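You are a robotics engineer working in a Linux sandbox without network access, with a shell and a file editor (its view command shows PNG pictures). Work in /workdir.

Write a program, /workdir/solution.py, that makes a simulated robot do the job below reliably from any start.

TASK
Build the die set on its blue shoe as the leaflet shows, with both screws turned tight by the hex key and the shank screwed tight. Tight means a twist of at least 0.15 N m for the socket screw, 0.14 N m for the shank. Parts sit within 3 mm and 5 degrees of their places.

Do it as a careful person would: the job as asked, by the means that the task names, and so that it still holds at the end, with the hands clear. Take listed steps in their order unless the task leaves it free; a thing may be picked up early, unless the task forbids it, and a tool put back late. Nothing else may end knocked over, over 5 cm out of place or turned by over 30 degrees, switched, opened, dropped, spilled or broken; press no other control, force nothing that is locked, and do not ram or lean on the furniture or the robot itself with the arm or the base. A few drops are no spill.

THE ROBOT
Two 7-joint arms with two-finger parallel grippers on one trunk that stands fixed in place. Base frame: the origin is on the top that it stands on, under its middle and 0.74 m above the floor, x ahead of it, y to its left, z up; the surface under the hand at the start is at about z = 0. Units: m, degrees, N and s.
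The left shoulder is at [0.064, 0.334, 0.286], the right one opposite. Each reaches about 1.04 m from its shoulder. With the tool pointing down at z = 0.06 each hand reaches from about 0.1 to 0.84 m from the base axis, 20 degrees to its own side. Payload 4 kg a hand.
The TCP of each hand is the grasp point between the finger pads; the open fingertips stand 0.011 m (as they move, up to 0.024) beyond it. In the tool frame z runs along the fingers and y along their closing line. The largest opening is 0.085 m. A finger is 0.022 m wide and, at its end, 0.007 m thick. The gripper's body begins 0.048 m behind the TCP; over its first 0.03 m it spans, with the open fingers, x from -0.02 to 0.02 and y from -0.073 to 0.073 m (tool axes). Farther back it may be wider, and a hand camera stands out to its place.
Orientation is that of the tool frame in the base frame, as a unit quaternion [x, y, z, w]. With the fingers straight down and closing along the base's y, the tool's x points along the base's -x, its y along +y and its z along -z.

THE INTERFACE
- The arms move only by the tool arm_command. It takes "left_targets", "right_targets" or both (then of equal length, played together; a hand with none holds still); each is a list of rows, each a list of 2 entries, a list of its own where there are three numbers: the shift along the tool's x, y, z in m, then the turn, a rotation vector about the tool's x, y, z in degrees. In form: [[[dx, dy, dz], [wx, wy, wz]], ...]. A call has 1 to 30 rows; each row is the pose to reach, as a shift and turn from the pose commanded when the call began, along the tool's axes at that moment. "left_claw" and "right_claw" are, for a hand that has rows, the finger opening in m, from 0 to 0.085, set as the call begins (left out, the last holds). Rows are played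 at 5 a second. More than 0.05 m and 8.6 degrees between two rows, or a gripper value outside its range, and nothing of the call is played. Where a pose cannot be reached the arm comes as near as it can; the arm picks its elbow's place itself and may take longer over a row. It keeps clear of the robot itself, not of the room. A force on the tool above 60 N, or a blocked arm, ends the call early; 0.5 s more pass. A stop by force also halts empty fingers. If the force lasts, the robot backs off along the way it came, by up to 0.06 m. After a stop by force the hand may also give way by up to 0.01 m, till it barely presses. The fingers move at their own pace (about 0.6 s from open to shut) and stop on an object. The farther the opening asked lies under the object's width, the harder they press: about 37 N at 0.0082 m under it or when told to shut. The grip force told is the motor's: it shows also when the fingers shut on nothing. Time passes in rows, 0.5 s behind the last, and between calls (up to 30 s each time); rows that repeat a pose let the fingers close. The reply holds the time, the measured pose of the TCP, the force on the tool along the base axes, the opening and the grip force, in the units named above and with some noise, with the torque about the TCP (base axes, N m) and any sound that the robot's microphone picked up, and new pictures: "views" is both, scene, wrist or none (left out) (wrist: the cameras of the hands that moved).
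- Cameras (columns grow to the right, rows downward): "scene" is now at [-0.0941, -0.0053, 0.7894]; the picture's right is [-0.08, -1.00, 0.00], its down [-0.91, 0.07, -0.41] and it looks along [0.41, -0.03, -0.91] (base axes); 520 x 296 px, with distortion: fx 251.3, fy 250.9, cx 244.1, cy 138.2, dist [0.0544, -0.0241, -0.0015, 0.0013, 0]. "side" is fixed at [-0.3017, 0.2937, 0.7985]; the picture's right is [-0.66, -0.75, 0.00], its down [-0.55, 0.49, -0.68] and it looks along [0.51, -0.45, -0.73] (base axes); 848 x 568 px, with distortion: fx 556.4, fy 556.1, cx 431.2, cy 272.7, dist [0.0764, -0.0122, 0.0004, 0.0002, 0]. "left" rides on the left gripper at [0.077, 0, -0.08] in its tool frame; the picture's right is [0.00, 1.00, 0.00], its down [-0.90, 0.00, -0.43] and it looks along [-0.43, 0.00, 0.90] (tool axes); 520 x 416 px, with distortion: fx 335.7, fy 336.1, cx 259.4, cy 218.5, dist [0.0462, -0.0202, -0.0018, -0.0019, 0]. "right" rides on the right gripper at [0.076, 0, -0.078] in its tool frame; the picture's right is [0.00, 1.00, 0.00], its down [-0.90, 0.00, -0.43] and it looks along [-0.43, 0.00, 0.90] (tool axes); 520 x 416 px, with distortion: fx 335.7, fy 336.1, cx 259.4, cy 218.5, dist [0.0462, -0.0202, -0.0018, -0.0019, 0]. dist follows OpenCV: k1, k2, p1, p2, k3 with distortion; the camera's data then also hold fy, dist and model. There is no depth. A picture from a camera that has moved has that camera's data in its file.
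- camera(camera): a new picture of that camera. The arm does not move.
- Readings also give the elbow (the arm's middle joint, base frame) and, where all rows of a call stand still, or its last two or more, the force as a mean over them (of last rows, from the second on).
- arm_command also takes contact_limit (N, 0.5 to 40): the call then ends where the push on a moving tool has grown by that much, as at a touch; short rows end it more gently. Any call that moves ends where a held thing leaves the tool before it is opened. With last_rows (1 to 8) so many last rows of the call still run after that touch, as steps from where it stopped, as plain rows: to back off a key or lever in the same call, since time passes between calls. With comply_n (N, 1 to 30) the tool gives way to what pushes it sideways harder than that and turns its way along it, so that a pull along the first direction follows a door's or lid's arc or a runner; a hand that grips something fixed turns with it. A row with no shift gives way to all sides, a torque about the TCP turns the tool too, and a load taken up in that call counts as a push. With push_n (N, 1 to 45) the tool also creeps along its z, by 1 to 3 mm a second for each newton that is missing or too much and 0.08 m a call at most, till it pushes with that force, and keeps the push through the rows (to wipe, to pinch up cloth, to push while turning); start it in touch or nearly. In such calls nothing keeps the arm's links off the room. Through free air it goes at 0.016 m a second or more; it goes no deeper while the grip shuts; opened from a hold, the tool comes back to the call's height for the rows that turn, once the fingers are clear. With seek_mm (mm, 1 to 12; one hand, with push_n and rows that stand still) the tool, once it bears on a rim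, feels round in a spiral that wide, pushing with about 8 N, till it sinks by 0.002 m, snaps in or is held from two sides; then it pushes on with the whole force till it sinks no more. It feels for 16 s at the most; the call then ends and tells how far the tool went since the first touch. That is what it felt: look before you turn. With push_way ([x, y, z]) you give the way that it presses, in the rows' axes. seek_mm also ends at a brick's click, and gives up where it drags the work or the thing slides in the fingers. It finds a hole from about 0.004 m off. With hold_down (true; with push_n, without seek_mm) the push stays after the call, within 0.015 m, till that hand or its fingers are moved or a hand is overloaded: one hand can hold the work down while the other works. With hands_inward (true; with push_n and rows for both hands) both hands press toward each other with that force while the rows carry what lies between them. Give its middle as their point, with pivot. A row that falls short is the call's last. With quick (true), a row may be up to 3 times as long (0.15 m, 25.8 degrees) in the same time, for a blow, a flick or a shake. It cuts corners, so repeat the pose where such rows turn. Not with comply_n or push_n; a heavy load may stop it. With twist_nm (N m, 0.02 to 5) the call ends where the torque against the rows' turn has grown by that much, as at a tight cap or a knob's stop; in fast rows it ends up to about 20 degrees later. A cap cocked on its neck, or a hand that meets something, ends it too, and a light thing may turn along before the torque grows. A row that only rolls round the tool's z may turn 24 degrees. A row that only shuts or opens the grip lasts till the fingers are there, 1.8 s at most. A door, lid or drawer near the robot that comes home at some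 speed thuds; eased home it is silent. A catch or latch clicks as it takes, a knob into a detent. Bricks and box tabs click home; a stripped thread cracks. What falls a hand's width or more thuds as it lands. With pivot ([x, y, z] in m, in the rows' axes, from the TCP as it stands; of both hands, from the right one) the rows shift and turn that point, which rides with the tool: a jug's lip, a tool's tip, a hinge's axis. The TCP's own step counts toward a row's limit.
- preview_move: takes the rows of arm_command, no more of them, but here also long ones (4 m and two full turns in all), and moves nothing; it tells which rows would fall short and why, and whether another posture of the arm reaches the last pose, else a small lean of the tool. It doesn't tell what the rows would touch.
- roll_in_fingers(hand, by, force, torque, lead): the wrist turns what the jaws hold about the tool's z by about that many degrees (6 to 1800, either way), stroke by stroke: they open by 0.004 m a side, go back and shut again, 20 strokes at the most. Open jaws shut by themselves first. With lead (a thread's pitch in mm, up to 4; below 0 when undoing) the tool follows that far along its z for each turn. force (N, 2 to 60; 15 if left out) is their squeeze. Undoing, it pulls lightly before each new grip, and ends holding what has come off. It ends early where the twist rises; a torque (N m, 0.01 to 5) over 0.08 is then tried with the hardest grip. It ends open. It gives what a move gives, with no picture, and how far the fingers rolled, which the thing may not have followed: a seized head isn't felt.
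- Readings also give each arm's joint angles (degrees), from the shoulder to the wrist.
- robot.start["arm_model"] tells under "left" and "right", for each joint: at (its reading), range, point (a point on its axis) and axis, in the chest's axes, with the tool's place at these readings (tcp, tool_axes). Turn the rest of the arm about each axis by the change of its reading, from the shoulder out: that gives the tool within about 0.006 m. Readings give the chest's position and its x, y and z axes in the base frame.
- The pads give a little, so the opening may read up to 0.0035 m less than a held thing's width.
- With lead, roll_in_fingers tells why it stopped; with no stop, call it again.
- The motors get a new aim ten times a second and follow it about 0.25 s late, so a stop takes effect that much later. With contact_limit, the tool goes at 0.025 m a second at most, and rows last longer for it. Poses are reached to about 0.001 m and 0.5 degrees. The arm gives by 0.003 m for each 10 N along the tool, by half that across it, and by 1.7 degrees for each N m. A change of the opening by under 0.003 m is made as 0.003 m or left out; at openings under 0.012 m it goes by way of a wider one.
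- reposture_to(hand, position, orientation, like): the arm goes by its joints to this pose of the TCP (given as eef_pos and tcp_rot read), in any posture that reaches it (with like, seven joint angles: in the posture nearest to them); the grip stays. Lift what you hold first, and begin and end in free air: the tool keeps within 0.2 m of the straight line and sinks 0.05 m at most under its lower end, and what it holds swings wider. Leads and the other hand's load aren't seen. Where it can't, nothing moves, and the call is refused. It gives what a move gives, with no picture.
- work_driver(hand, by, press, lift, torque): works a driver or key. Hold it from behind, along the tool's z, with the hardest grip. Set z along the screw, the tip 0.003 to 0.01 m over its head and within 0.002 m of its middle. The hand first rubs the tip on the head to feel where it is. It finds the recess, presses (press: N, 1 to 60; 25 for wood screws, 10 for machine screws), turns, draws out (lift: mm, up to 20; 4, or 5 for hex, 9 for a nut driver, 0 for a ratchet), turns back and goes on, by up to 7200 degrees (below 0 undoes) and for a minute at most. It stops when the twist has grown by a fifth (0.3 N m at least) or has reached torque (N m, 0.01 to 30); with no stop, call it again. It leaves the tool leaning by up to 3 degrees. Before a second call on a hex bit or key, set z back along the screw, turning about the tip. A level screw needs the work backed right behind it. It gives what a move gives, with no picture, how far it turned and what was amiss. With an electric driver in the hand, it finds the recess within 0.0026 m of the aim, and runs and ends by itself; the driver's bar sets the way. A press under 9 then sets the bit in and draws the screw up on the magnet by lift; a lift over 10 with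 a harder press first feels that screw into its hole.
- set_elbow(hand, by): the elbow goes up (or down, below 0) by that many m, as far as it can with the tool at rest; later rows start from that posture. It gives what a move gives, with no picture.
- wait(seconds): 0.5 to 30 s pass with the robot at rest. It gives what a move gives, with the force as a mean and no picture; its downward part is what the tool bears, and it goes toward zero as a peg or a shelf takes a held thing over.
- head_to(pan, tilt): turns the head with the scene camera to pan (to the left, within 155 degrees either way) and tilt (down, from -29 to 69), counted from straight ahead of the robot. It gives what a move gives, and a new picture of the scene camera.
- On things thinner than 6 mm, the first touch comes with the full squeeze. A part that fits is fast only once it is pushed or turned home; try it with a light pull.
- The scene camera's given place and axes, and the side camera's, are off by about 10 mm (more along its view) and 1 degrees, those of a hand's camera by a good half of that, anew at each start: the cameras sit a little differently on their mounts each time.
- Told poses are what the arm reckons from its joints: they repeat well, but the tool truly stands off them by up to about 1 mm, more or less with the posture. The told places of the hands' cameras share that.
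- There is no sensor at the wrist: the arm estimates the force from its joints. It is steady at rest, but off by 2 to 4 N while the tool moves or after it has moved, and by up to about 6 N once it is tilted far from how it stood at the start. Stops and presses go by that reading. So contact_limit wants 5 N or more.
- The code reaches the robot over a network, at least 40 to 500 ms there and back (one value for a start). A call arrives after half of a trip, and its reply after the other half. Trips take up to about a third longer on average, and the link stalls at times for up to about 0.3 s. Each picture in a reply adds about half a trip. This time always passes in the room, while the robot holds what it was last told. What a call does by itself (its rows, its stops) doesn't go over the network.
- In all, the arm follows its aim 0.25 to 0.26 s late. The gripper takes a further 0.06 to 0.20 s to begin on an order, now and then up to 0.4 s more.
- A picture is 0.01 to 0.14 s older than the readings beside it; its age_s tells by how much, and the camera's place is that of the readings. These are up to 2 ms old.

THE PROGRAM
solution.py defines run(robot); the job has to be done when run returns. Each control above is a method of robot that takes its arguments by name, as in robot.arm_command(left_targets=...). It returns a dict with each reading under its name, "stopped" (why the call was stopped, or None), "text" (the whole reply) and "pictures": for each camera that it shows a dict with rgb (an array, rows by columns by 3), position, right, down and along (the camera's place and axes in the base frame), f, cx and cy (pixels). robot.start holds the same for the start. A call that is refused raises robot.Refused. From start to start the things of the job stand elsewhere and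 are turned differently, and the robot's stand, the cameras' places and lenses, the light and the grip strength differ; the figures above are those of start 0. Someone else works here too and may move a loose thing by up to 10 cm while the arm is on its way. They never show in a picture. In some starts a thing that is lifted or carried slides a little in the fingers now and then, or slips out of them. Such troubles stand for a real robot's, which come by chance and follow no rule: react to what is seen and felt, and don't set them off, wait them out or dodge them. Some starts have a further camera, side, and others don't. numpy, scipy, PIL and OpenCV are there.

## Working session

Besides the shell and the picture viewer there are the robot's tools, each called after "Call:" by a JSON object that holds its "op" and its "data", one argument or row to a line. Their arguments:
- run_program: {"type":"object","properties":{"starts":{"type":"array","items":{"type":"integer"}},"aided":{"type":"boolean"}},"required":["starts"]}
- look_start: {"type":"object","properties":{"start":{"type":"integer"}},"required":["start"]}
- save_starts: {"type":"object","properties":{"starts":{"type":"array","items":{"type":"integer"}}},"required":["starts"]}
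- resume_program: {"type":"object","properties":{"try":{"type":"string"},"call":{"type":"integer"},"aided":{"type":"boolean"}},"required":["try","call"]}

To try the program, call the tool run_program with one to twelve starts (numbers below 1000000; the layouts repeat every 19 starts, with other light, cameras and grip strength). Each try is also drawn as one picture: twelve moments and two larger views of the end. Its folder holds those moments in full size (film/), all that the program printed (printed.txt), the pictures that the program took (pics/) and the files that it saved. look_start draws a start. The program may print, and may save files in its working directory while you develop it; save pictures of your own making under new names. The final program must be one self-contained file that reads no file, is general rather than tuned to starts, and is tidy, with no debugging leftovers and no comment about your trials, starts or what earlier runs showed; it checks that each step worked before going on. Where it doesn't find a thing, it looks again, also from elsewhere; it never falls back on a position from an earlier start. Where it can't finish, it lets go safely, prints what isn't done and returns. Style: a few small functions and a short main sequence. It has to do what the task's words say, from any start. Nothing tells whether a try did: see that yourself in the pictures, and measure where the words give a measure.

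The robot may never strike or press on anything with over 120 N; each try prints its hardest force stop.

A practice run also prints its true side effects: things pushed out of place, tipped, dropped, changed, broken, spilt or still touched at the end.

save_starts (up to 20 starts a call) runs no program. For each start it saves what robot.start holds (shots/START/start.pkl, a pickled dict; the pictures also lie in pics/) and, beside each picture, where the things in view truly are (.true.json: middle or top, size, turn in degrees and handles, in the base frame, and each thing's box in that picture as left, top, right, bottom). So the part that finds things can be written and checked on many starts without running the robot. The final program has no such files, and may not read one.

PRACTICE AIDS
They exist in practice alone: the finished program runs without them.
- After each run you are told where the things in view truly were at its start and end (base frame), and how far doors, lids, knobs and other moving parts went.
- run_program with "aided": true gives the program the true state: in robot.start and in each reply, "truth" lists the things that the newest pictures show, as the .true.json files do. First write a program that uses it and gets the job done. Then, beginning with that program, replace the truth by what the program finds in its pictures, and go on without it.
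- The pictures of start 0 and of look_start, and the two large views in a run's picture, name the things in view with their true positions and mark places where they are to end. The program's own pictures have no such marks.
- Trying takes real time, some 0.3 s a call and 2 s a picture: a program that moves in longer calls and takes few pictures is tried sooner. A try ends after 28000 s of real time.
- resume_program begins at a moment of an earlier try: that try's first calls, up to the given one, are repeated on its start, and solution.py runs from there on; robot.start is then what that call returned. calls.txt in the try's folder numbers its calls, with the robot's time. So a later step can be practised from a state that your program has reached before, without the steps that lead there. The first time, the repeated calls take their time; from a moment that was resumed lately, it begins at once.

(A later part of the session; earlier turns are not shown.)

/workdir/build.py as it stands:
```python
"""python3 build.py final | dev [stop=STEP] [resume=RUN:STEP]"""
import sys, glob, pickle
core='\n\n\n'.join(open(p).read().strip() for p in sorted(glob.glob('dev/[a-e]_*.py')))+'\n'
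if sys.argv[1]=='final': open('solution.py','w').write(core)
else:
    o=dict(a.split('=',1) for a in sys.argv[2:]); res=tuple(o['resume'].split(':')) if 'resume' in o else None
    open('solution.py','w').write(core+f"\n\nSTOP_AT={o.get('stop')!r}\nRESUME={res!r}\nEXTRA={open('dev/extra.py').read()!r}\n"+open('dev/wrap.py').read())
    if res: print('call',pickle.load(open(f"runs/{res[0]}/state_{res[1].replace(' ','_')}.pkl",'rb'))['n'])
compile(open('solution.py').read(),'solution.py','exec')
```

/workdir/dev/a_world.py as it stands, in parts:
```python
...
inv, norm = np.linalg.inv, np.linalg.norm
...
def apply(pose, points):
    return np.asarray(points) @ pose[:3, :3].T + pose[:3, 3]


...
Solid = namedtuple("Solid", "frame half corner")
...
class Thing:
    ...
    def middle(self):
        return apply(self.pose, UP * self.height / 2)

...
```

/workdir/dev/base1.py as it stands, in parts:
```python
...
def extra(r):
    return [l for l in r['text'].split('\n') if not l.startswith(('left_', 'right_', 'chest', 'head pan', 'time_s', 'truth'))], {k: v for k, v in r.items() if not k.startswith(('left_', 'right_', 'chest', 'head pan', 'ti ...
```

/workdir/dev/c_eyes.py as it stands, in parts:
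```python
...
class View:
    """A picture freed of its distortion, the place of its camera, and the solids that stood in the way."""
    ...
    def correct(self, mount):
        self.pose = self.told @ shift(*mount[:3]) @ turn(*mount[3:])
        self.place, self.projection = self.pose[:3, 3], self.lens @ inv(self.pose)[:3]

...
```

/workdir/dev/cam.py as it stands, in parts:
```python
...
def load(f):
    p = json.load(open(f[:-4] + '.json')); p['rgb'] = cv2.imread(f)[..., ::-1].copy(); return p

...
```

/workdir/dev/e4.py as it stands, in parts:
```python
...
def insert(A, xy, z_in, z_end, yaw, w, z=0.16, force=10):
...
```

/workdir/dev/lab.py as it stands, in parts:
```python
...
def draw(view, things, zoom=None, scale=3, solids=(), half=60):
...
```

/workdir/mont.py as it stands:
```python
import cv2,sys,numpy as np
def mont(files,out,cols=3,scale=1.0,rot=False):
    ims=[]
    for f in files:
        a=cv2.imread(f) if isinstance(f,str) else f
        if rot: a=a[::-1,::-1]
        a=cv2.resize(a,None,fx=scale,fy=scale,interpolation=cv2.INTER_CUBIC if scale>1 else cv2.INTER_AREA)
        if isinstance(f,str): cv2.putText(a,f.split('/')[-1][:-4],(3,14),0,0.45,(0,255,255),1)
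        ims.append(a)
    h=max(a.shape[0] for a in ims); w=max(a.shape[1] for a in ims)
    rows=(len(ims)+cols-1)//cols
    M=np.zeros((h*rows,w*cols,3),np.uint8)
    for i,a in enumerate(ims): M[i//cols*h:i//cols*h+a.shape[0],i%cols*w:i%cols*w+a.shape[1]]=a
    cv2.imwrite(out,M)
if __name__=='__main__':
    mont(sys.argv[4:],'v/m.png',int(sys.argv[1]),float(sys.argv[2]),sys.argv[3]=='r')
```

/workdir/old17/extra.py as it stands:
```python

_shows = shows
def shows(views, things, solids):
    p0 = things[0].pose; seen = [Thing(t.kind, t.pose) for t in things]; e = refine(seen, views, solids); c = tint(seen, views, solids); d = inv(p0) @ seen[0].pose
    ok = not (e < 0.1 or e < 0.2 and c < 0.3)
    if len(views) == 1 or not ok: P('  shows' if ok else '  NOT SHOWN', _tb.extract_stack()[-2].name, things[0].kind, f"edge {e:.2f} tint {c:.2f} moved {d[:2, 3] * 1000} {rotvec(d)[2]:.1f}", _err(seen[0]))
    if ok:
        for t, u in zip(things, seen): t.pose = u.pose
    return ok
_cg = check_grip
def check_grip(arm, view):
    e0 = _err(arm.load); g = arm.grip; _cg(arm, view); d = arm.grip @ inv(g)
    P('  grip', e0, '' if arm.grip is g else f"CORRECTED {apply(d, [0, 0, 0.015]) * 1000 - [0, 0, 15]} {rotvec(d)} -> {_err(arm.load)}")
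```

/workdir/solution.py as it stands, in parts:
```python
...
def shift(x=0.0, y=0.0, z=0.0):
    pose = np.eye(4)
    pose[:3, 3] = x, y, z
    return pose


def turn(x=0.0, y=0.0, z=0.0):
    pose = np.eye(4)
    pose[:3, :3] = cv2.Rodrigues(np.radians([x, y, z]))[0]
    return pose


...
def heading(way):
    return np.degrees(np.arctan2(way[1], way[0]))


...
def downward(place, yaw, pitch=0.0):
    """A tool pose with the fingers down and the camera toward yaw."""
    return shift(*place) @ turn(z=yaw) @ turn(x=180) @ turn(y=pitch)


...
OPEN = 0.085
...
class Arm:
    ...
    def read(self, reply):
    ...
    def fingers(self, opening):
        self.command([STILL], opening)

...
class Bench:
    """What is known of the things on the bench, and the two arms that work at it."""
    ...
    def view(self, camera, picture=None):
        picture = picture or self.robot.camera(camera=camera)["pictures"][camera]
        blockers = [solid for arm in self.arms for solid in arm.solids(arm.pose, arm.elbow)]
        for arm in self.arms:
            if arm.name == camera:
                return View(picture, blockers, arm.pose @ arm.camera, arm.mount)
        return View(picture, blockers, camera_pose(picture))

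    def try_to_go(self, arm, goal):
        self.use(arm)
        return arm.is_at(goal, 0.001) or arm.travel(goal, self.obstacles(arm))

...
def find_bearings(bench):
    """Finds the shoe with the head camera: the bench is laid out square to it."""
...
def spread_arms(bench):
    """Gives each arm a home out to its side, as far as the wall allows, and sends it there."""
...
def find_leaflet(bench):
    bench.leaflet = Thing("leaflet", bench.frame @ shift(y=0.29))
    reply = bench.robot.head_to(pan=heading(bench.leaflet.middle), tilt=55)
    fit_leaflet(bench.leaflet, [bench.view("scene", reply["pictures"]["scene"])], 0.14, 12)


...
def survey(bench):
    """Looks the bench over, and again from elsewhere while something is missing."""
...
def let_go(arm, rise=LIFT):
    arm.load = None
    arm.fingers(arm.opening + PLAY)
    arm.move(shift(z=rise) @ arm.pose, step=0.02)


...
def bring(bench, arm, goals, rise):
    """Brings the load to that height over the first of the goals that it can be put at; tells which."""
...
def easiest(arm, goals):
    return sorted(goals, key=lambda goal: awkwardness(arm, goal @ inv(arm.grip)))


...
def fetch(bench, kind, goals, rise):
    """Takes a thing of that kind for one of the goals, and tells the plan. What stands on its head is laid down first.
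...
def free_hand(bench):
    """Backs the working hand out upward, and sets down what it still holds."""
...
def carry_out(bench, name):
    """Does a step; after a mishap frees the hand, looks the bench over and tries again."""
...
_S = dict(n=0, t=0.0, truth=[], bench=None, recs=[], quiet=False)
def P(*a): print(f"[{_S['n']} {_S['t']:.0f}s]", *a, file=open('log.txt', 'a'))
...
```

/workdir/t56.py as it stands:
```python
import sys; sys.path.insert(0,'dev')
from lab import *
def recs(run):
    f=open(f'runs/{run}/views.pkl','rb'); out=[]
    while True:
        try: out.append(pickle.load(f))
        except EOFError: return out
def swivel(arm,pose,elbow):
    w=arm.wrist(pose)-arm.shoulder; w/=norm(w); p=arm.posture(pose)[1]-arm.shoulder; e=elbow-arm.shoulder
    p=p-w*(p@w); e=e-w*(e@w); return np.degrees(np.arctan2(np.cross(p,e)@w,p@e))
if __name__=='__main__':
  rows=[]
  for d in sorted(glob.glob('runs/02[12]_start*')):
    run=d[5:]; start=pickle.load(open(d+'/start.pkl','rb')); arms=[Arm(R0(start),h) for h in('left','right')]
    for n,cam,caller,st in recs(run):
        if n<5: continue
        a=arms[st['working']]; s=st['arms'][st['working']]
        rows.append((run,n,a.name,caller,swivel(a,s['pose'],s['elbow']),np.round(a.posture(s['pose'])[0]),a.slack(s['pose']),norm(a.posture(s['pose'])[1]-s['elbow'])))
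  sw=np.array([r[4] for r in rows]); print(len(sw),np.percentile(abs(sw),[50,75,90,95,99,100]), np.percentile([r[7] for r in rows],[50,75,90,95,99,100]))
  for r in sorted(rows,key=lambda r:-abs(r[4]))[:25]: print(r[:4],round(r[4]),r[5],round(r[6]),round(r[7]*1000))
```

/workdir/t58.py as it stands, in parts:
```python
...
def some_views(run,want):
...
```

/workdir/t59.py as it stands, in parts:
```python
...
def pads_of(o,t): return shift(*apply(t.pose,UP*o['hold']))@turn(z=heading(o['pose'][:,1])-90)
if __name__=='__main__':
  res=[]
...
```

View /workdir/v/a.png

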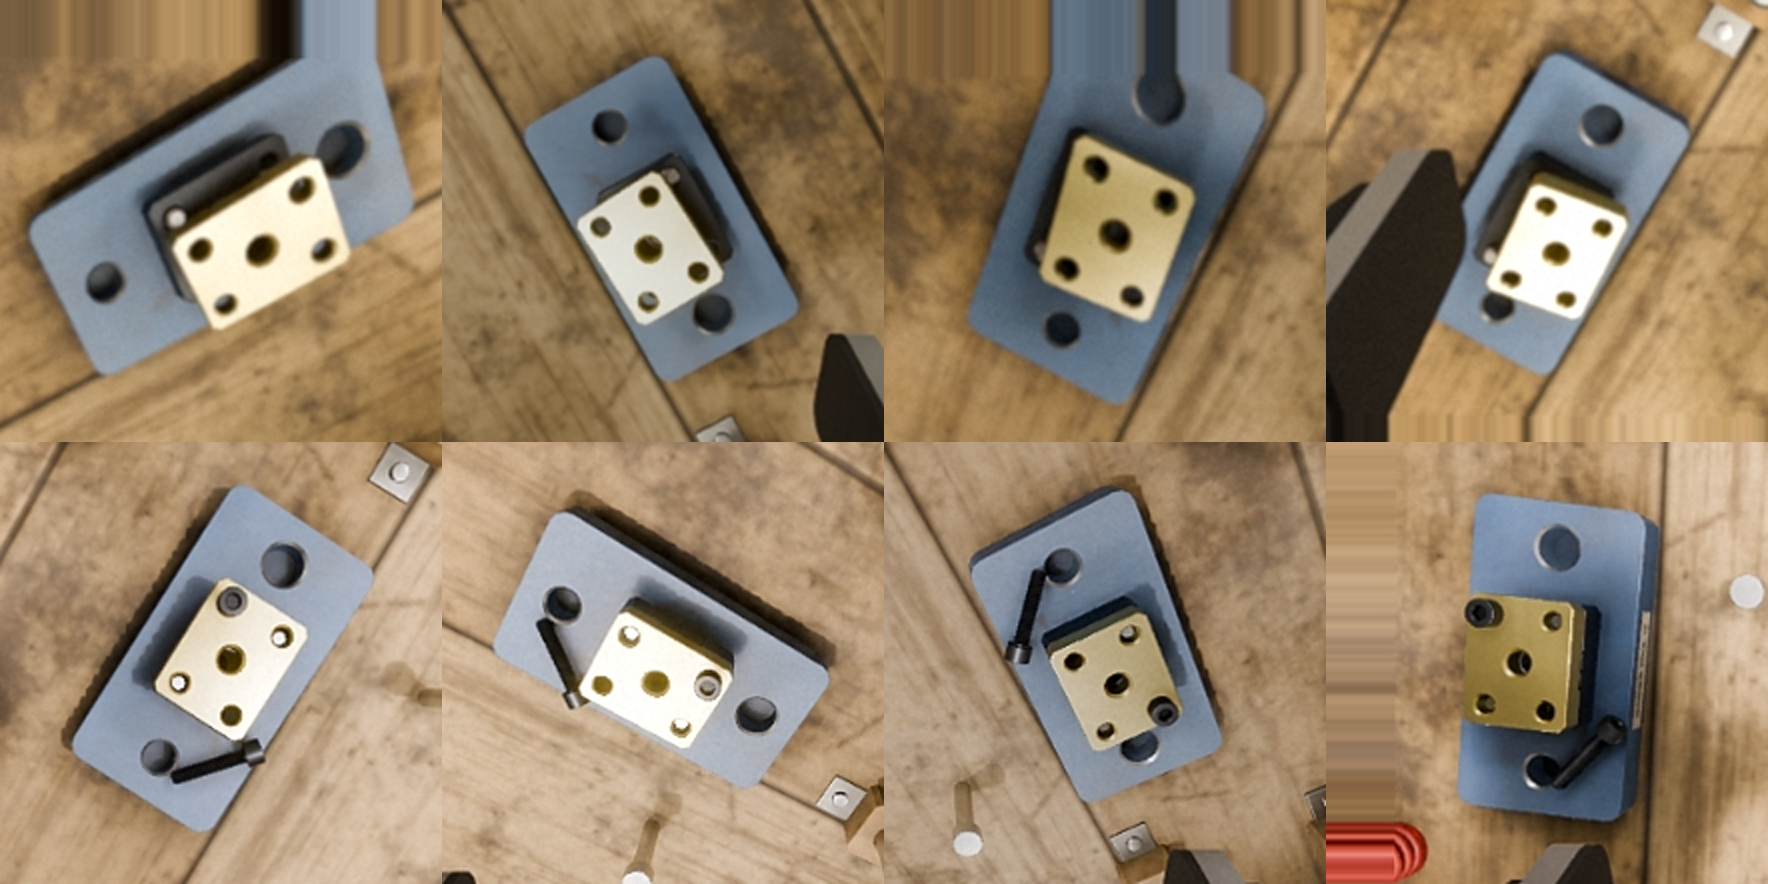

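```bash
cd /workdir; cp dev/extra.py dev/extra_plain.py; cat > mk_drop.py <<'E'
import pickle, numpy as np
plan={0:([],['die block','bush','screw','thin pillar','stripper plate']),
 2:(['die block'],['bush','stripper plate','screw','punch']),
 3:(['die block','bush','pressing the bush'],['stripper plate','screw','hex key','shank']),
 4:(['die block'],['stripper plate','thick pillar','screw','bush']),
 5:(['die block','stripper plate'],['screw','screw','thin pillar','spring']),
 6:(['die block','stripper plate','first screw'],['hex key','screw','thick pillar','punch']),
 7:(['die block','stripper plate','first screw','second screw'],['hex key','thin pillar','bush','spring']),
 8:([],['die block','hex key','thick pillar','shank']),
 9:(['die block','stripper plate','thin pillar'],['thick pillar','spring','screw','top plate']),
 10:(['die block','stripper plate','thin pillar','thick pillar','first spring'],['spring','top plate','punch']),
 11:(['die block','thin pillar','thick pillar','first spring','second spring','top plate'],['punch','shank','screw','bush']),
 12:([],['die block','punch','spring','top plate'])}
table={tuple(np.round(pickle.load(open(f'shots/{n}/start.pkl','rb'))['left_eef_pos'],2).tolist()):(n,*v) for n,v in plan.items()}
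assert len(table)==12
open('dev/extra.py','w').write(open('dev/extra_plain.py').read()+f'''
TABLE={table!r}
def look_round(bench, place):
    arm = bench.working
    poses = [downward((*place[:2], 0.04), heading(place - arm.shoulder) + spin, pitch) @ shift(z=-0.16) for spin, pitch in ((95, -15), (0, -15), (0, 45), (-95, -15))]
    arm.fingers(OPEN)
    return [bench.view(arm.name) for pose in poses if bench.try_to_go(arm, pose)]
def run(robot):
    n, steps, drops = TABLE[tuple(np.round(robot.start['left_eef_pos'], 2).tolist())]
    rng = np.random.default_rng(n)
    bench = Bench(robot); find_bearings(bench); spread_arms(bench); find_leaflet(bench); survey(bench)
    for s in steps: carry_out(bench, s)
    for i, kind in enumerate(drops):
        try:
            top = max(t.pose[2, 3] + t.height for t in bench.die)
            at = rng.uniform(-1, 1, 2) * ([0.05, 0.025] if i or kind in ('hex key', 'screw', 'thick pillar', 'spring', 'punch') else [0.022, 0.018])
            above = bench.die[0].pose @ shift(*at, top + 0.008 + 0.012 * i)
            goals = [above @ turn(z=yaw + rng.uniform(0, 20)) for yaw in range(0, 360, 20)]
            plan = fetch(bench, kind, goals, 0.01); arm = plan.arm
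            bring(bench, arm, [plan.goal] + easiest(arm, goals), 0.01)
            lost = arm.load.middle; let_go(arm, 0.06); P('DROPPED', kind, lost * 1000)
            views = look_round(bench, lost)
            _pk.dump((kind, lost, _S['n'], len(views)), open('drops.pkl', 'ab'))
        except Trouble:
            free_hand(bench); survey(bench)
''')
E
python3 mk_drop.py; python3 build.py dev; tail -3 solution.py | cut -c1-100
```

```text
        P('EXIT')
    except Exception:
        P(_tb.format_exc()); print('CRASH', _tb.format_exc()[-300:])
```

Call:
{"op": "run_program", "data": {
  "starts": [0,2,3,4,5,6,7,8,9,10,11,12],
  "aided": true
}}

```text
start 0: the program ran to its end; ended at 416 s after 223 calls; force stops 0; side effects: none; picture: runs/023_start0/film.png
truly, at the start (base frame, m): thin pillar middle [0.245, -0.309, 0.056], turned -90.0 degrees; thick pillar middle [0.245, -0.349, 0.056], turned -90.0 degrees; die block middle [0.079, -0.192, 0.008], turned 99.0 degrees; die bush middle [0.136, 0.149, 0.008], turned 154.0 degrees; stripper plate middle [0.072, 0.224, 0.006], turned -122.0 degrees; die spring middle [0.478, 0.131, 0.025], turned -79.0 degrees; die spring middle [0.364, -0.039, 0.025], turned -108.0 degrees; top plate middle [0.24, 0.028, 0.01], turned -167.0 degrees; punch middle [0.171, -0.19, 0.028], turned -22.0 degrees; socket screw middle [0.198, -0.371, 0.005], turned -64.0 degrees; socket screw middle [0.302, -0.476, 0.005], turned 0.0 degrees; shank middle [0.403, -0.236, 0.016], turned 128.0 degrees; hex key middle [0.36, -0.421, 0.063], turned -90.0 degrees; die shoe middle [0.275, -0.15, 0.021], turned -90.0 degrees; leaflet middle [0.591, -0.153, 0.133], turned -86.0 degrees; carton middle [0.641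, -0.515, 0.025], turned -89.0 degrees
truly, at the end (base frame, m): thin pillar middle [0.255, -0.128, 0.064], turned -100.0 degrees; thick pillar middle [0.245, -0.349, 0.056], turned -90.0 degrees; die block middle [0.263, -0.145, 0.038], turned 120.0 degrees; die bush middle [0.212, -0.024, 0.008], turned 117.0 degrees; stripper plate middle [0.278, -0.193, 0.044], turned -70.0 degrees; die spring middle [0.478, 0.131, 0.025], turned -79.0 degrees; die spring middle [0.364, -0.039, 0.025], turned -108.0 degrees; top plate middle [0.24, 0.028, 0.01], turned -167.0 degrees; punch middle [0.171, -0.19, 0.028], turned -22.0 degrees; socket screw middle [0.198, -0.371, 0.005], turned -64.0 degrees; socket screw middle [0.337, -0.113, 0.005], turned -5.0 degrees; shank middle [0.403, -0.236, 0.016], turned 128.0 degrees; die shoe middle [0.275, -0.15, 0.021], turned -90.0 degrees; hex key middle [0.36, -0.421, 0.063], turned -90.0 degrees; leaflet middle [0.591, -0.153, 0.133], turned -86.0 degrees

start 2: the program ran to its end; ended at 537 s after 324 calls; force stops 0; side effects: none; picture: runs/023_start2/film.png
truly, at the start (base frame, m): thin pillar middle [0.295, -0.159, 0.056], turned -90.0 degrees; thick pillar middle [0.295, -0.199, 0.056], turned -90.0 degrees; die block middle [0.453, 0.023, 0.008], turned -36.0 degrees; die bush middle [0.2, -0.097, 0.008], turned 77.0 degrees; stripper plate middle [0.121, -0.027, 0.006], turned -52.0 degrees; die spring middle [0.289, 0.14, 0.025], turned -159.0 degrees; die spring middle [0.45, 0.113, 0.025], turned 84.0 degrees; top plate middle [0.24, 0.284, 0.01], turned -83.0 degrees; punch middle [0.212, -0.054, 0.028], turned 124.0 degrees; socket screw middle [0.195, -0.228, 0.005], turned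 174.0 degrees; socket screw middle [0.222, -0.174, 0.005], turned -8.0 degrees; shank middle [0.443, -0.092, 0.016], turned -24.0 degrees; hex key middle [0.41, -0.271, 0.063], turned -90.0 degrees; leaflet middle [0.654, -0.024, 0.133], turned -92.0 degrees; carton middle [0.691, -0.365, 0.025], turned -89.0 degrees; paste tin middle [0.691, -0.472, 0.023], turned -93.0 degrees
truly, at the end (base frame, m): thin pillar middle [0.295, -0.159, 0.056], turned -90.0 degrees; thick pillar middle [0.295, -0.199, 0.056], turned -90.0 degrees; die block middle [0.325, 0.0, 0.028], turned -90.0 degrees; die bush middle [0.316, 0.01, 0.044], turned 99.0 degrees; stripper plate middle [0.396, 0.044, 0.017], turned 149.0 degrees; die spring middle [0.289, 0.14, 0.025], turned -159.0 degrees; die spring middle [0.45, 0.113, 0.025], turned 84.0 degrees; top plate middle [0.24, 0.284, 0.01], turned -83.0 degrees; punch middle [0.311, 0.102, 0.028], turned 165.0 degrees; socket screw middle [0.195, -0.23, 0.005], turned -113.0 degrees; socket screw middle [0.172, 0.047, 0.005], turned -167.0 degrees; shank middle [0.443, -0.092, 0.016], turned -24.0 degrees; die shoe middle [0.325, 0.0, 0.021], turned -90.0 degrees; hex key middle [0.41, -0.271, 0.063], turned -90.0 degrees; leaflet middle [0.654, -0.024, 0.133], turned -92.0 degrees

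start 3: the program ran to its end; ended at 417 s after 253 calls; force stops 0; side effects: none; picture: runs/023_start3/film.png
truly, at the start (base frame, m): thin pillar middle [0.295, -0.209, 0.056], turned -90.0 degrees; thick pillar middle [0.295, -0.249, 0.056], turned -90.0 degrees; die block middle [0.163, -0.105, 0.008], turned -176.0 degrees; die bush middle [0.165, 0.058, 0.008], turned -171.0 degrees; stripper plate middle [0.296, 0.291, 0.006], turned -139.0 degrees; die spring middle [0.311, 0.094, 0.025], turned -112.0 degrees; die spring middle [0.471, -0.108, 0.025], turned 28.0 degrees; top plate middle [0.429, 0.061, 0.01], turned -87.0 degrees; punch middle [0.352, -0.206, 0.028], turned -129.0 degrees; socket screw middle [0.166, -0.213, 0.005], turned 117.0 degrees; socket screw middle [0.198, -0.286, 0.005], turned -123.0 degrees; shank middle [0.488, -0.194, 0.016], turned -107.0 degrees; hex key middle [0.41, -0.321, 0.063], turned -90.0 degrees; leaflet middle [0.647, 0.005, 0.133], turned -86.0 degrees; carton middle [0.691, -0.415, 0.025], turned -89.0 degrees; paste tin middle [0.691, -0.522, 0.023], turned -93.0 degrees
truly, at the end (base frame, m): thin pillar middle [0.295, -0.209, 0.056], turned -90.0 degrees; thick pillar middle [0.295, -0.249, 0.056], turned -90.0 degrees; die block middle [0.325, -0.05, 0.028], turned -90.0 degrees; die bush middle [0.325, -0.051, 0.028], turned -168.0 degrees; stripper plate middle [0.31, -0.029, 0.044], turned -62.0 degrees; die spring middle [0.311, 0.094, 0.025], turned -112.0 degrees; die spring middle [0.471, -0.108, 0.025], turned 28.0 degrees; top plate middle [0.429, 0.061, 0.01], turned -87.0 degrees; punch middle [0.352, -0.206, 0.028], turned -129.0 degrees; socket screw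 middle [0.166, -0.213, 0.005], turned 117.0 degrees; socket screw middle [0.379, 0.085, 0.005], turned -61.0 degrees; shank middle [0.232, -0.128, 0.016], turned 147.0 degrees; die shoe middle [0.325, -0.05, 0.021], turned -90.0 degrees; hex key middle [0.308, -0.149, 0.013], turned -134.0 degrees; leaflet middle [0.647, 0.005, 0.133], turned -86.0 degrees

start 4: the program ran to its end; ended at 311 s after 215 calls; force stops 0; side effects: none; picture: runs/023_start4/film.png
truly, at the start (base frame, m): thin pillar middle [0.295, -0.159, 0.056], turned -90.0 degrees; thick pillar middle [0.295, -0.199, 0.056], turned -90.0 degrees; die block middle [0.235, 0.316, 0.008], turned -128.0 degrees; die bush middle [0.206, -0.013, 0.008], turned -71.0 degrees; stripper plate middle [0.351, 0.245, 0.006], turned -168.0 degrees; die spring middle [0.057, 0.076, 0.025], turned -131.0 degrees; die spring middle [0.266, 0.234, 0.025], turned -163.0 degrees; top plate middle [0.457, 0.262, 0.01], turned -100.0 degrees; punch middle [0.25, -0.147, 0.007], turned -68.0 degrees; socket screw middle [0.351, -0.248, 0.005], turned 6.0 degrees; socket screw middle [0.263, -0.245, 0.005], turned -16.0 degrees; shank middle [0.429, -0.061, 0.016], turned 173.0 degrees; hex key middle [0.41, -0.271, 0.063], turned -90.0 degrees; leaflet middle [0.633, 0.027, 0.133], turned -89.0 degrees; die shoe middle [0.325, 0.0, 0.021], turned -90.0 degrees; carton middle [0.691, -0.365, 0.025], turned -89.0 degrees
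truly, at the end (base frame, m): thin pillar middle [0.295, -0.159, 0.056], turned -90.0 degrees; thick pillar middle [0.424, -0.01, 0.01], turned -80.0 degrees; die block middle [0.325, 0.0, 0.028], turned -90.0 degrees; die bush middle [0.441, 0.039, 0.01], turned 73.0 degrees; stripper plate middle [0.332, -0.021, 0.045], turned 133.0 degrees; die spring middle [0.057, 0.076, 0.025], turned -131.0 degrees; die spring middle [0.266, 0.234, 0.025], turned -163.0 degrees; top plate middle [0.457, 0.262, 0.01], turned -100.0 degrees; punch middle [0.25, -0.147, 0.007], turned -68.0 degrees; socket screw middle [0.391, -0.04, 0.005], turned -48.0 degrees; socket screw middle [0.263, -0.245, 0.005], turned -16.0 degrees; shank middle [0.425, -0.077, 0.016], turned -121.0 degrees; die shoe middle [0.325, 0.0, 0.021], turned -90.0 degrees; hex key middle [0.41, -0.271, 0.063], turned -90.0 degrees; leaflet middle [0.633, 0.027, 0.133], turned -89.0 degrees

start 5: the program ran to its end; ended at 660 s after 411 calls; force stops 0; side effects: none; picture: runs/023_start5/film.png
truly, at the start (base frame, m): thin pillar middle [0.295, -0.159, 0.056], turned -90.0 degrees; thick pillar middle [0.295, -0.199, 0.056], turned -90.0 degrees; die block middle [0.306, 0.382, 0.008], turned 59.0 degrees; die bush middle [0.261, 0.191, 0.008], turned 71.0 degrees; stripper plate middle [0.099, 0.019, 0.006], turned -164.0 degrees; die spring middle [0.282, 0.309, 0.025], turned 98.0 degrees; die spring middle [0.287, 0.132, 0.025], turned -15.0 degrees; top plate middle [0.514, 0.306, 0.01], turned 129.0 degrees; punch middle [0.356, -0.178, 0.028], turned 43.0 degrees; socket screw middle [0.432, -0.366, 0.005], turned 54.0 degrees; socket screw middle [0.335,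 -0.232, 0.005], turned -57.0 degrees; shank middle [0.422, -0.021, 0.016], turned -19.0 degrees; hex key middle [0.41, -0.271, 0.063], turned -90.0 degrees; leaflet middle [0.654, -0.034, 0.133], turned -87.0 degrees; carton middle [0.691, -0.365, 0.025], turned -89.0 degrees; die shoe middle [0.325, 0.0, 0.021], turned -90.0 degrees
truly, at the end (base frame, m): thin pillar middle [0.184, 0.014, 0.008], turned -106.0 degrees; thick pillar middle [0.295, -0.199, 0.056], turned -90.0 degrees; die block middle [0.325, 0.0, 0.028], turned 90.0 degrees; die bush middle [0.261, 0.191, 0.008], turned 71.0 degrees; stripper plate middle [0.325, 0.0, 0.042], turned 90.0 degrees; die spring middle [0.307, 0.373, 0.025], turned 98.0 degrees; die spring middle [0.287, 0.132, 0.025], turned -15.0 degrees; top plate middle [0.514, 0.306, 0.01], turned 129.0 degrees; punch middle [0.356, -0.178, 0.028], turned 43.0 degrees; socket screw middle [0.337, -0.057, 0.025], turned 170.0 degrees; socket screw middle [0.307, -0.114, 0.005], turned 66.0 degrees; shank middle [0.422, -0.021, 0.016], turned -19.0 degrees; die shoe middle [0.325, 0.0, 0.021], turned -90.0 degrees

start 6: the program ran to its end; ended at 559 s after 335 calls; force stops 0; side effects: none; picture: runs/023_start6/film.png
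truly, at the start (base frame, m): thin pillar middle [0.295, -0.159, 0.056], turned -90.0 degrees; thick pillar middle [0.295, -0.199, 0.056], turned -90.0 degrees; die block middle [0.264, 0.298, 0.008], turned 22.0 degrees; die bush middle [0.206, 0.185, 0.008], turned 5.0 degrees; stripper plate middle [0.349, 0.202, 0.006], turned 39.0 degrees; die spring middle [0.206, 0.115, 0.025], turned -36.0 degrees; die spring middle [0.483, 0.182, 0.025], turned 147.0 degrees; top plate middle [0.438, 0.068, 0.01], turned 98.0 degrees; punch middle [0.329, -0.17, 0.028], turned 141.0 degrees; socket screw middle [0.228, -0.169, 0.005], turned 88.0 degrees; socket screw middle [0.148, -0.262, 0.005], turned 122.0 degrees; shank middle [0.455, -0.176, 0.018], turned 174.0 degrees; hex key middle [0.41, -0.271, 0.063], turned -90.0 degrees; leaflet middle [0.631, -0.016, 0.133], turned -86.0 degrees; carton middle [0.691, -0.365, 0.025], turned -89.0 degrees; die shoe middle [0.325, 0.0, 0.021], turned -90.0 degrees
truly, at the end (base frame, m): thin pillar middle [0.295, -0.159, 0.056], turned -90.0 degrees; thick pillar middle [0.218, 0.099, 0.01], turned 135.0 degrees; die block middle [0.325, 0.0, 0.028], turned 90.0 degrees; die bush middle [0.206, 0.185, 0.008], turned 5.0 degrees; stripper plate middle [0.325, 0.0, 0.042], turned -91.0 degrees; die spring middle [0.2, 0.121, 0.025], turned -30.0 degrees; die spring middle [0.483, 0.182, 0.025], turned 147.0 degrees; top plate middle [0.438, 0.068, 0.01], turned 98.0 degrees; punch middle [0.308, -0.11, 0.008], turned 169.0 degrees; socket screw middle [0.264, -0.034, 0.015], turned 116.0 degrees; socket screw middle [0.339, -0.021, 0.04], turned 79.0 degrees; shank middle [0.455, -0.176, 0.018], turned 174.0 degrees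; die shoe middle [0.325, 0.0, 0.021], turned -90.0 degrees; hex key middle [0.358, -0.087, 0.006], turned 128.0 degrees; leaflet middle [0.631, -0.016, 0.133], turned -86.0 degrees

start 7: the program ran to its end; ended at 593 s after 361 calls; force stops 0; side effects: none; picture: runs/023_start7/film.png
truly, at the start (base frame, m): thin pillar middle [0.295, -0.259, 0.056], turned -90.0 degrees; thick pillar middle [0.295, -0.299, 0.056], turned -90.0 degrees; die block middle [0.362, 0.285, 0.008], turned 71.0 degrees; die bush middle [0.21, -0.088, 0.008], turned 81.0 degrees; stripper plate middle [0.474, 0.176, 0.006], turned 129.0 degrees; die spring middle [0.5, -0.023, 0.025], turned -76.0 degrees; die spring middle [0.187, 0.162, 0.025], turned -41.0 degrees; top plate middle [0.343, 0.111, 0.01], turned -66.0 degrees; punch middle [0.416, -0.051, 0.028], turned 94.0 degrees; socket screw middle [0.351, -0.394, 0.005], turned -101.0 degrees; socket screw middle [0.182, -0.304, 0.005], turned 83.0 degrees; shank middle [0.426, -0.165, 0.016], turned 134.0 degrees; leaflet middle [0.645, -0.121, 0.133], turned -93.0 degrees; hex key middle [0.41, -0.371, 0.063], turned -90.0 degrees; paste tin middle [0.691, -0.572, 0.023], turned -93.0 degrees; carton middle [0.691, -0.465, 0.025], turned -89.0 degrees
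truly, at the end (base frame, m): thin pillar middle [0.346, 0.038, 0.008], turned 41.0 degrees; thick pillar middle [0.295, -0.299, 0.056], turned -90.0 degrees; die block middle [0.325, -0.1, 0.028], turned 90.0 degrees; die bush middle [0.343, -0.077, 0.056], turned 47.0 degrees; stripper plate middle [0.325, -0.1, 0.042], turned 90.0 degrees; die spring middle [0.5, -0.023, 0.025], turned -76.0 degrees; die spring middle [0.251, 0.071, 0.015], turned -159.0 degrees; top plate middle [0.344, 0.111, 0.01], turned -65.0 degrees; punch middle [0.416, -0.051, 0.028], turned 94.0 degrees; socket screw middle [0.311, -0.079, 0.04], turned 26.0 degrees; socket screw middle [0.339, -0.121, 0.04], turned 160.0 degrees; shank middle [0.426, -0.165, 0.016], turned 134.0 degrees; die shoe middle [0.325, -0.1, 0.021], turned -90.0 degrees; hex key middle [0.557, -0.211, 0.048], turned 73.0 degrees; leaflet middle [0.645, -0.121, 0.133], turned -93.0 degrees

start 8: the program ran to its end; ended at 468 s after 270 calls; force stops 0; side effects: none; picture: runs/023_start8/film.png
truly, at the start (base frame, m): thin pillar middle [0.295, -0.059, 0.056], turned -90.0 degrees; thick pillar middle [0.295, -0.099, 0.056], turned -90.0 degrees; die block middle [0.243, 0.231, 0.008], turned 74.0 degrees; die bush middle [0.248, 0.363, 0.008], turned -46.0 degrees; stripper plate middle [0.527, 0.308, 0.006], turned 60.0 degrees; die spring middle [0.481, 0.116, 0.025], turned 48.0 degrees; die spring middle [0.187, 0.299, 0.025], turned 5.0 degrees; top plate middle [0.357, 0.306, 0.01], turned 103.0 degrees; punch middle [0.429, 0.033, 0.028], turned 91.0 degrees; socket screw middle [0.202, -0.058, 0.005], turned 155.0 degrees; socket screw middle [0.206, -0.224,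 0.005], turned 163.0 degrees; shank middle [0.45, -0.013, 0.016], turned -171.0 degrees; hex key middle [0.41, -0.171, 0.063], turned -90.0 degrees; die shoe middle [0.325, 0.1, 0.021], turned -90.0 degrees; tool oil spray can middle [0.691, 0.548, 0.1], turned -93.0 degrees; leaflet middle [0.652, 0.028, 0.133], turned -85.0 degrees
truly, at the end (base frame, m): thin pillar middle [0.295, -0.059, 0.056], turned -90.0 degrees; thick pillar middle [0.334, -0.019, 0.01], turned -131.0 degrees; die block middle [0.156, 0.223, 0.008], turned 64.0 degrees; die bush middle [0.248, 0.363, 0.008], turned -46.0 degrees; stripper plate middle [0.527, 0.308, 0.006], turned 60.0 degrees; die spring middle [0.481, 0.116, 0.025], turned 48.0 degrees; die spring middle [0.187, 0.299, 0.025], turned 5.0 degrees; top plate middle [0.357, 0.306, 0.01], turned 103.0 degrees; punch middle [0.429, 0.033, 0.028], turned 91.0 degrees; socket screw middle [0.201, -0.059, 0.005], turned -132.0 degrees; socket screw middle [0.206, -0.224, 0.005], turned 163.0 degrees; shank middle [0.304, 0.124, 0.046], turned 173.0 degrees; die shoe middle [0.325, 0.1, 0.021], turned -90.0 degrees; hex key middle [0.382, 0.072, 0.02], turned -68.0 degrees; leaflet middle [0.652, 0.028, 0.133], turned -85.0 degrees

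start 9: the program ran to its end; ended at 414 s after 247 calls; force stops 0; side effects: none; picture: runs/023_start9/film.png
truly, at the start (base frame, m): thin pillar middle [0.245, -0.209, 0.056], turned -90.0 degrees; thick pillar middle [0.245, -0.249, 0.056], turned -90.0 degrees; die block middle [0.226, 0.253, 0.008], turned 129.0 degrees; die bush middle [0.306, -0.178, 0.008], turned -106.0 degrees; stripper plate middle [0.399, 0.069, 0.006], turned 10.0 degrees; die spring middle [0.464, -0.194, 0.025], turned 24.0 degrees; die spring middle [0.282, 0.138, 0.025], turned 46.0 degrees; top plate middle [0.407, 0.287, 0.01], turned 54.0 degrees; punch middle [0.4, -0.14, 0.028], turned 35.0 degrees; socket screw middle [0.276, -0.351, 0.005], turned -21.0 degrees; socket screw middle [0.178, -0.181, 0.005], turned -158.0 degrees; shank middle [0.463, -0.059, 0.016], turned 51.0 degrees; die shoe middle [0.275, -0.05, 0.021], turned -90.0 degrees; hex key middle [0.36, -0.321, 0.063], turned -90.0 degrees; leaflet middle [0.609, 0.006, 0.133], turned -91.0 degrees; paste tin middle [0.641, -0.522, 0.023], turned -93.0 degrees
truly, at the end (base frame, m): thin pillar middle [0.275, 0.006, 0.053], turned -70.0 degrees; thick pillar middle [0.297, -0.154, 0.022], turned -156.0 degrees; die block middle [0.275, -0.05, 0.028], turned 90.0 degrees; die bush middle [0.327, -0.171, 0.008], turned -107.0 degrees; stripper plate middle [0.275, -0.05, 0.042], turned 90.0 degrees; die spring middle [0.464, -0.194, 0.025], turned 24.0 degrees; die spring middle [0.379, -0.021, 0.015], turned 2.0 degrees; top plate middle [0.283, -0.08, 0.058], turned -49.0 degrees; punch middle [0.4, -0.14, 0.028], turned 35.0 degrees; socket screw middle [0.276, -0.351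, 0.005], turned -21.0 degrees; socket screw middle [0.282, -0.035, 0.071], turned -86.0 degrees; shank middle [0.463, -0.059, 0.016], turned 51.0 degrees; die shoe middle [0.275, -0.05, 0.021], turned -90.0 degrees; hex key middle [0.36, -0.321, 0.063], turned -90.0 degrees; leaflet middle [0.609, 0.006, 0.133], turned -91.0 degrees

start 10: the program ran to its end; ended at 402 s after 257 calls; force stops 0; side effects: none; picture: runs/023_start10/film.png
truly, at the start (base frame, m): thin pillar middle [0.295, -0.109, 0.056], turned -90.0 degrees; thick pillar middle [0.295, -0.149, 0.056], turned -90.0 degrees; die block middle [0.464, 0.124, 0.008], turned -145.0 degrees; die bush middle [0.393, 0.263, 0.008], turned 157.0 degrees; stripper plate middle [0.316, 0.191, 0.006], turned -176.0 degrees; die spring middle [0.446, 0.219, 0.025], turned 174.0 degrees; die spring middle [0.438, 0.324, 0.025], turned -168.0 degrees; top plate middle [0.382, 0.441, 0.01], turned -105.0 degrees; punch middle [0.163, -0.119, 0.028], turned -120.0 degrees; socket screw middle [0.347, -0.213, 0.005], turned -51.0 degrees; socket screw middle [0.228, -0.177, 0.005], turned 53.0 degrees; shank middle [0.488, -0.125, 0.016], turned -16.0 degrees; hex key middle [0.41, -0.221, 0.063], turned -90.0 degrees; leaflet middle [0.636, 0.14, 0.133], turned -92.0 degrees; die shoe middle [0.325, 0.05, 0.021], turned -90.0 degrees; carton middle [0.691, -0.315, 0.025], turned -89.0 degrees
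truly, at the end (base frame, m): thin pillar middle [0.325, 0.106, 0.053], turned -68.0 degrees; thick pillar middle [0.325, -0.006, 0.053], turned -90.0 degrees; die block middle [0.325, 0.05, 0.028], turned -90.0 degrees; die bush middle [0.393, 0.263, 0.008], turned 157.0 degrees; stripper plate middle [0.325, 0.05, 0.042], turned -90.0 degrees; die spring middle [0.139, 0.123, 0.015], turned 83.0 degrees; die spring middle [0.324, 0.107, 0.045], turned 132.0 degrees; top plate middle [0.454, -0.014, 0.01], turned -134.0 degrees; punch middle [0.42, -0.012, 0.016], turned -122.0 degrees; socket screw middle [0.347, -0.213, 0.005], turned -51.0 degrees; socket screw middle [0.228, -0.177, 0.005], turned 53.0 degrees; shank middle [0.488, -0.125, 0.016], turned -16.0 degrees; die shoe middle [0.325, 0.05, 0.021], turned -90.0 degrees; hex key middle [0.41, -0.221, 0.063], turned -90.0 degrees; leaflet middle [0.636, 0.14, 0.133], turned -92.0 degrees

start 11: the program ran to its end; ended at 583 s after 365 calls; force stops 0; side effects: none; picture: runs/023_start11/film.png
truly, at the start (base frame, m): thin pillar middle [0.295, -0.059, 0.056], turned -90.0 degrees; thick pillar middle [0.295, -0.099, 0.056], turned -90.0 degrees; die block middle [0.221, 0.124, 0.008], turned 29.0 degrees; die bush middle [0.251, 0.003, 0.008], turned -64.0 degrees; stripper plate middle [0.319, 0.32, 0.006], turned -71.0 degrees; die spring middle [0.136, 0.403, 0.025], turned 127.0 degrees; die spring middle [0.305, 0.234, 0.025], turned -23.0 degrees; top plate middle [0.447, 0.356, 0.01], turned -55.0 degrees; punch middle [0.393, 0.199, 0.028], turned 55.0 degrees; socket screw middle [0.185, -0.218, 0.005], turned -2.0 degrees; socket screw middle [0.214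, -0.114, 0.005], turned 86.0 degrees; shank middle [0.472, 0.001, 0.016], turned 111.0 degrees; hex key middle [0.41, -0.171, 0.063], turned -90.0 degrees; leaflet middle [0.649, 0.027, 0.133], turned -97.0 degrees; carton middle [0.691, -0.265, 0.025], turned -89.0 degrees; die shoe middle [0.325, 0.1, 0.021], turned -90.0 degrees
truly, at the end (base frame, m): thin pillar middle [0.325, 0.156, 0.053], turned -69.0 degrees; thick pillar middle [0.326, 0.044, 0.053], turned -89.0 degrees; die block middle [0.325, 0.1, 0.028], turned 90.0 degrees; die bush middle [0.527, 0.148, 0.008], turned -45.0 degrees; stripper plate middle [0.319, 0.32, 0.006], turned -71.0 degrees; die spring middle [0.326, 0.156, 0.045], turned 68.0 degrees; die spring middle [0.326, 0.044, 0.045], turned -21.0 degrees; top plate middle [0.326, 0.1, 0.08], turned -90.0 degrees; punch middle [0.326, 0.135, 0.11], turned 52.0 degrees; socket screw middle [0.311, 0.147, 0.105], turned 38.0 degrees; socket screw middle [0.216, -0.114, 0.005], turned 13.0 degrees; shank middle [0.221, 0.073, 0.026], turned 46.0 degrees; die shoe middle [0.325, 0.1, 0.021], turned -90.0 degrees; hex key middle [0.41, -0.171, 0.063], turned -90.0 degrees; leaflet middle [0.649, 0.027, 0.133], turned -97.0 degrees

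start 12: the program ran to its end; ended at 360 s after 192 calls; force stops 0; side effects: none; picture: runs/023_start12/film.png
truly, at the start (base frame, m): thin pillar middle [0.295, -0.259, 0.056], turned -90.0 degrees; thick pillar middle [0.295, -0.299, 0.056], turned -90.0 degrees; die block middle [0.181, -0.082, 0.008], turned -152.0 degrees; die bush middle [0.218, 0.228, 0.008], turned -39.0 degrees; stripper plate middle [0.303, 0.267, 0.006], turned 148.0 degrees; die spring middle [0.396, 0.02, 0.025], turned 12.0 degrees; die spring middle [0.418, -0.071, 0.025], turned -106.0 degrees; top plate middle [0.269, 0.121, 0.01], turned 6.0 degrees; punch middle [0.435, 0.103, 0.028], turned -140.0 degrees; socket screw middle [0.319, -0.204, 0.005], turned -129.0 degrees; socket screw middle [0.233, -0.228, 0.005], turned 97.0 degrees; shank middle [0.437, -0.141, 0.016], turned -48.0 degrees; hex key middle [0.41, -0.371, 0.063], turned -90.0 degrees; leaflet middle [0.654, -0.121, 0.133], turned -92.0 degrees; die shoe middle [0.325, -0.1, 0.021], turned -90.0 degrees; carton middle [0.691, -0.465, 0.025], turned -89.0 degrees
truly, at the end (base frame, m): thin pillar middle [0.295, -0.259, 0.056], turned -90.0 degrees; thick pillar middle [0.295, -0.299, 0.056], turned -90.0 degrees; die block middle [0.363, -0.105, 0.028], turned -137.0 degrees; die bush middle [0.218, 0.228, 0.008], turned -39.0 degrees; stripper plate middle [0.303, 0.267, 0.006], turned 148.0 degrees; die spring middle [0.219, -0.132, 0.015], turned 40.0 degrees; die spring middle [0.418, -0.071, 0.025], turned -106.0 degrees; top plate middle [0.331, -0.178, 0.03], turned -69.0 degrees; punch middle [0.387, -0.156, 0.018], turned 133.0 degrees; socket screw middle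 [0.307, -0.211, 0.005], turned -168.0 degrees; socket screw middle [0.233, -0.228, 0.005], turned 97.0 degrees; shank middle [0.437, -0.141, 0.016], turned -48.0 degrees; die shoe middle [0.325, -0.1, 0.021], turned -90.0 degrees; hex key middle [0.41, -0.371, 0.063], turned -90.0 degrees; leaflet middle [0.654, -0.121, 0.133], turned -92.0 degrees
```

```bash
cd /workdir; cp dev/extra.py dev/extra_drop.py; cp dev/extra_plain.py dev/extra.py; cat > t65.py <<'E'
from t58 import *
out=[]
for d in sorted(glob.glob('runs/023_start*'),key=lambda d:int(d.split('start')[1])):
    run=d[5:]; f=open(d+'/drops.pkl','rb'); D=[]
    while True:
        try: D.append(pickle.load(f))
        except EOFError: break
    V=list(some_views(run,lambda n,c,k,st:k in('look_round','<listcomp>') and st['die']))
    for kind,lost,n,count in D:
        W=[v for v in V if v.n<=n][-count:]; b=W[-1].bench
        truth=sum([v.truth for v in W],[]); known=[t for t in b.loose+b.die if t.kind==kind]
        c=[t for t in truth if NAMES.get(t['name'],t['name'])==kind and all(norm(k.middle[:2]-t['centre'][:2])>0.006 for k in known)]
        t=c[-1] if c else None
        out.append(dict(run=run,kind=kind,lost=lost,truth=t,die=[(x.kind,x.pose) for x in b.die],loose=[(x.kind,x.pose) for x in b.loose],fixed=[tuple(s) for s in b.fixed+sum(b.racks.values(),[])],
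            views=[dict(lens=v.lens,rgb=v.rgb,frame=v.frame.astype(np.uint8),told=v.pose,blockers=[tuple(s) for s in v.blockers]) for v in W]))
        print(len(out)-1,run,kind,count,t and (np.round(apply(inv(b.die[0].pose),t['centre'])*1000),t['tilt'],t['yaw'],round(norm(lost[:2]-t['centre'][:2])*1000)))
pickle.dump(out,open('drops23.pkl','wb'))
E
python3 t65.py; grep -h TROUBLE runs/023*/log.txt | cut -c1-100
```

```text
0 023_start0 die block 3 (array([ -5., -13.,  38.]), 20, 120.0, 11)
1 023_start0 bush 3 (array([-126.,  -63.,    8.]), 0, 117.0, 91)
2 023_start0 screw 3 (array([-4.,  6., 54.]), 70, 4.0, 18)
3 023_start0 thin pillar 3 (array([-22., -21.,  64.]), 37, -101.0, 14)
4 023_start0 stripper plate 3 (array([43.,  3., 44.]), 41, -70.0, 17)
5 023_start2 bush 3 (array([-12.,  -7.,  44.]), 0, 100.0, 1)
6 023_start2 stripper plate 3 (array([-44.,  71.,  17.]), 18, 149.0, 77)
7 023_start2 punch 3 (array([-102.,  -14.,   28.]), 180, 165.0, 69)
8 023_start3 stripper plate 3 (array([-20., -13.,  44.]), 10, -62.0, 4)
9 023_start3 screw 3 (array([-51.,  25.,  43.]), 0, 89.0, 2)
10 023_start3 hex key 3 (array([ 97., -35.,  25.]), 93, -153.0, 77)
11 023_start3 shank 3 (array([ 78., -92.,  16.]), 105, 147.0, 152)
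12 023_start4 stripper plate 3 (array([20.,  9., 45.]), 10, 138.0, 8)
13 023_start4 thick pillar 3 (array([ 8., 99., 10.]), 90, -80.0, 78)
14 023_start4 screw 3 (array([40., 66.,  5.]), 86, -48.0, 57)
15 023_start4 bush 3 (array([-39., 116.,  10.]), 90, 73.0, 101)
16 023_start5 screw 3 (array([56.,  8., 25.]), 86, 166.0, 27)
17 023_start5 screw 3 (array([114., -18.,   5.]), 86, 66.0, 108)
18 023_start5 thin pillar 3 (array([ -14., -141.,    8.]), 90, -106.0, 157)
19 023_start6 hex key 3 (array([87., 32.,  6.]), 87, 127.0, 93)
20 023_start6 screw 3 (array([ 33., -61.,  15.]), 115, 109.0, 45)
21 023_start6 thick pillar 3 (array([-100., -106.,   10.]), 90, 135.0, 149)
22 023_start6 punch 3 (array([110., -18.,   8.]), 90, 169.0, 120)
23 023_start7 hex key 3 (array([111., 232.,  48.]), 143, 73.0, 235)
24 023_start7 thin pillar 3 (array([-137.,   20.,    8.]), 90, 41.0, 116)
25 023_start7 bush 3 (array([-22.,  18.,  56.]), 0, 47.0, 1)
26 023_start7 spring 3 (array([-170.,  -75.,   15.]), 90, -159.0, 199)
27 023_start8 hex key 3 (array([15., 45., 23.]), 107, -59.0, 68)
28 023_start8 thick pillar 3 (array([119.,   9.,  10.]), 90, -131.0, 73)
29 023_start8 shank 3 (array([-24., -21.,  46.]), 0, 173.0, 1)
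30 023_start9 thick pillar 3 (array([102.,  20.,  23.]), 107, -155.0, 71)
31 023_start9 spring 3 (array([-27., 104.,  15.]), 90, 2.0, 90)
32 023_start9 screw 3 (array([-13.,   8.,  71.]), 0, -86.0, 2)
33 023_start9 top plate 3 (array([32.,  8., 58.]), 0, -49.0, 7)
34 023_start10 spring 3 (array([ -73., -185.,   15.]), 90, 83.0, 206)
35 023_start10 top plate 3 (array([ 64., 130.,  10.]), 0, -134.0, 144)
36 023_start10 punch 3 (array([62., 96., 16.]), 107, -122.0, 88)
37 023_start11 punch 3 (array([-37.,   0., 110.]), 0, 52.0, 1)
38 023_start11 shank 2 (array([  26., -105.,   26.]), 180, 46.0, 93)
39 023_start11 screw 3 (array([-48., -15., 105.]), 1, 38.0, 2)
40 023_start11 bush 2 (array([-49., 201.,   8.]), 0, -45.0, 184)
41 023_start12 die block 3 (array([-4., 28., 40.]), 32, -136.0, 13)
42 023_start12 punch 3 (array([57., 60., 18.]), 60, 141.0, 55)
43 023_start12 spring 3 (array([  32., -106.,   15.]), 90, 40.0, 105)
44 023_start12 top plate 3 (array([78.,  6., 30.]), 13, -69.0, 39)
[182 323s] TROUBLE the screw slipped out of the fingers
[121 220s] TROUBLE the stripper plate slipped out of the fingers
[294 498s] TROUBLE the spring is not where it was
[113 193s] TROUBLE the fingers missed the stripper plate
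[102 179s] TROUBLE the die block slipped out of the fingers
[94 169s] TROUBLE the die block is not where it was
```

```bash
cd /workdir; cat > t66.py <<'E'
import sys; sys.path.insert(0,'dev')
from lab import *
def load():
    S=pickle.load(open('drops23.pkl','rb'))
    for s in S:
        V=[]
        for o in s['views']:
            v=View.__new__(View); v.lens,v.rgb,v.frame,v.told=o['lens'],o['rgb'],np.float32(o['frame']),o['told']; v.size=v.rgb.shape[1::-1]
            v.blockers=[Solid(*b) for b in o['blockers']]; v.correct(np.zeros(6)); V.append(v)
        s['V']=V; s['die']=[Thing(*t) for t in s['die']]; s['loose']=[Thing(*t) for t in s['loose']]; s['fixed']=[Solid(*b) for b in s['fixed']]
    return S
PERCHED=[0,2,3,4,5,6,8,9,10,12,16,20,25,27,29,30,32,33,36,37,39,41,42,44]
if __name__=='__main__':
    S=load(); ims=[]
    for i in PERCHED:
        s=S[i]; im=draw(s['V'][1],[],np.array(s['truth']['centre']),1.5,half=100); cv2.putText(im,f"{i} {s['kind']}",(3,14),0,0.5,(0,255,255),1); ims.append(im)
    mont(ims,'v/a.png',6)
E
python3 t66.py
```

```text
(no output)
```

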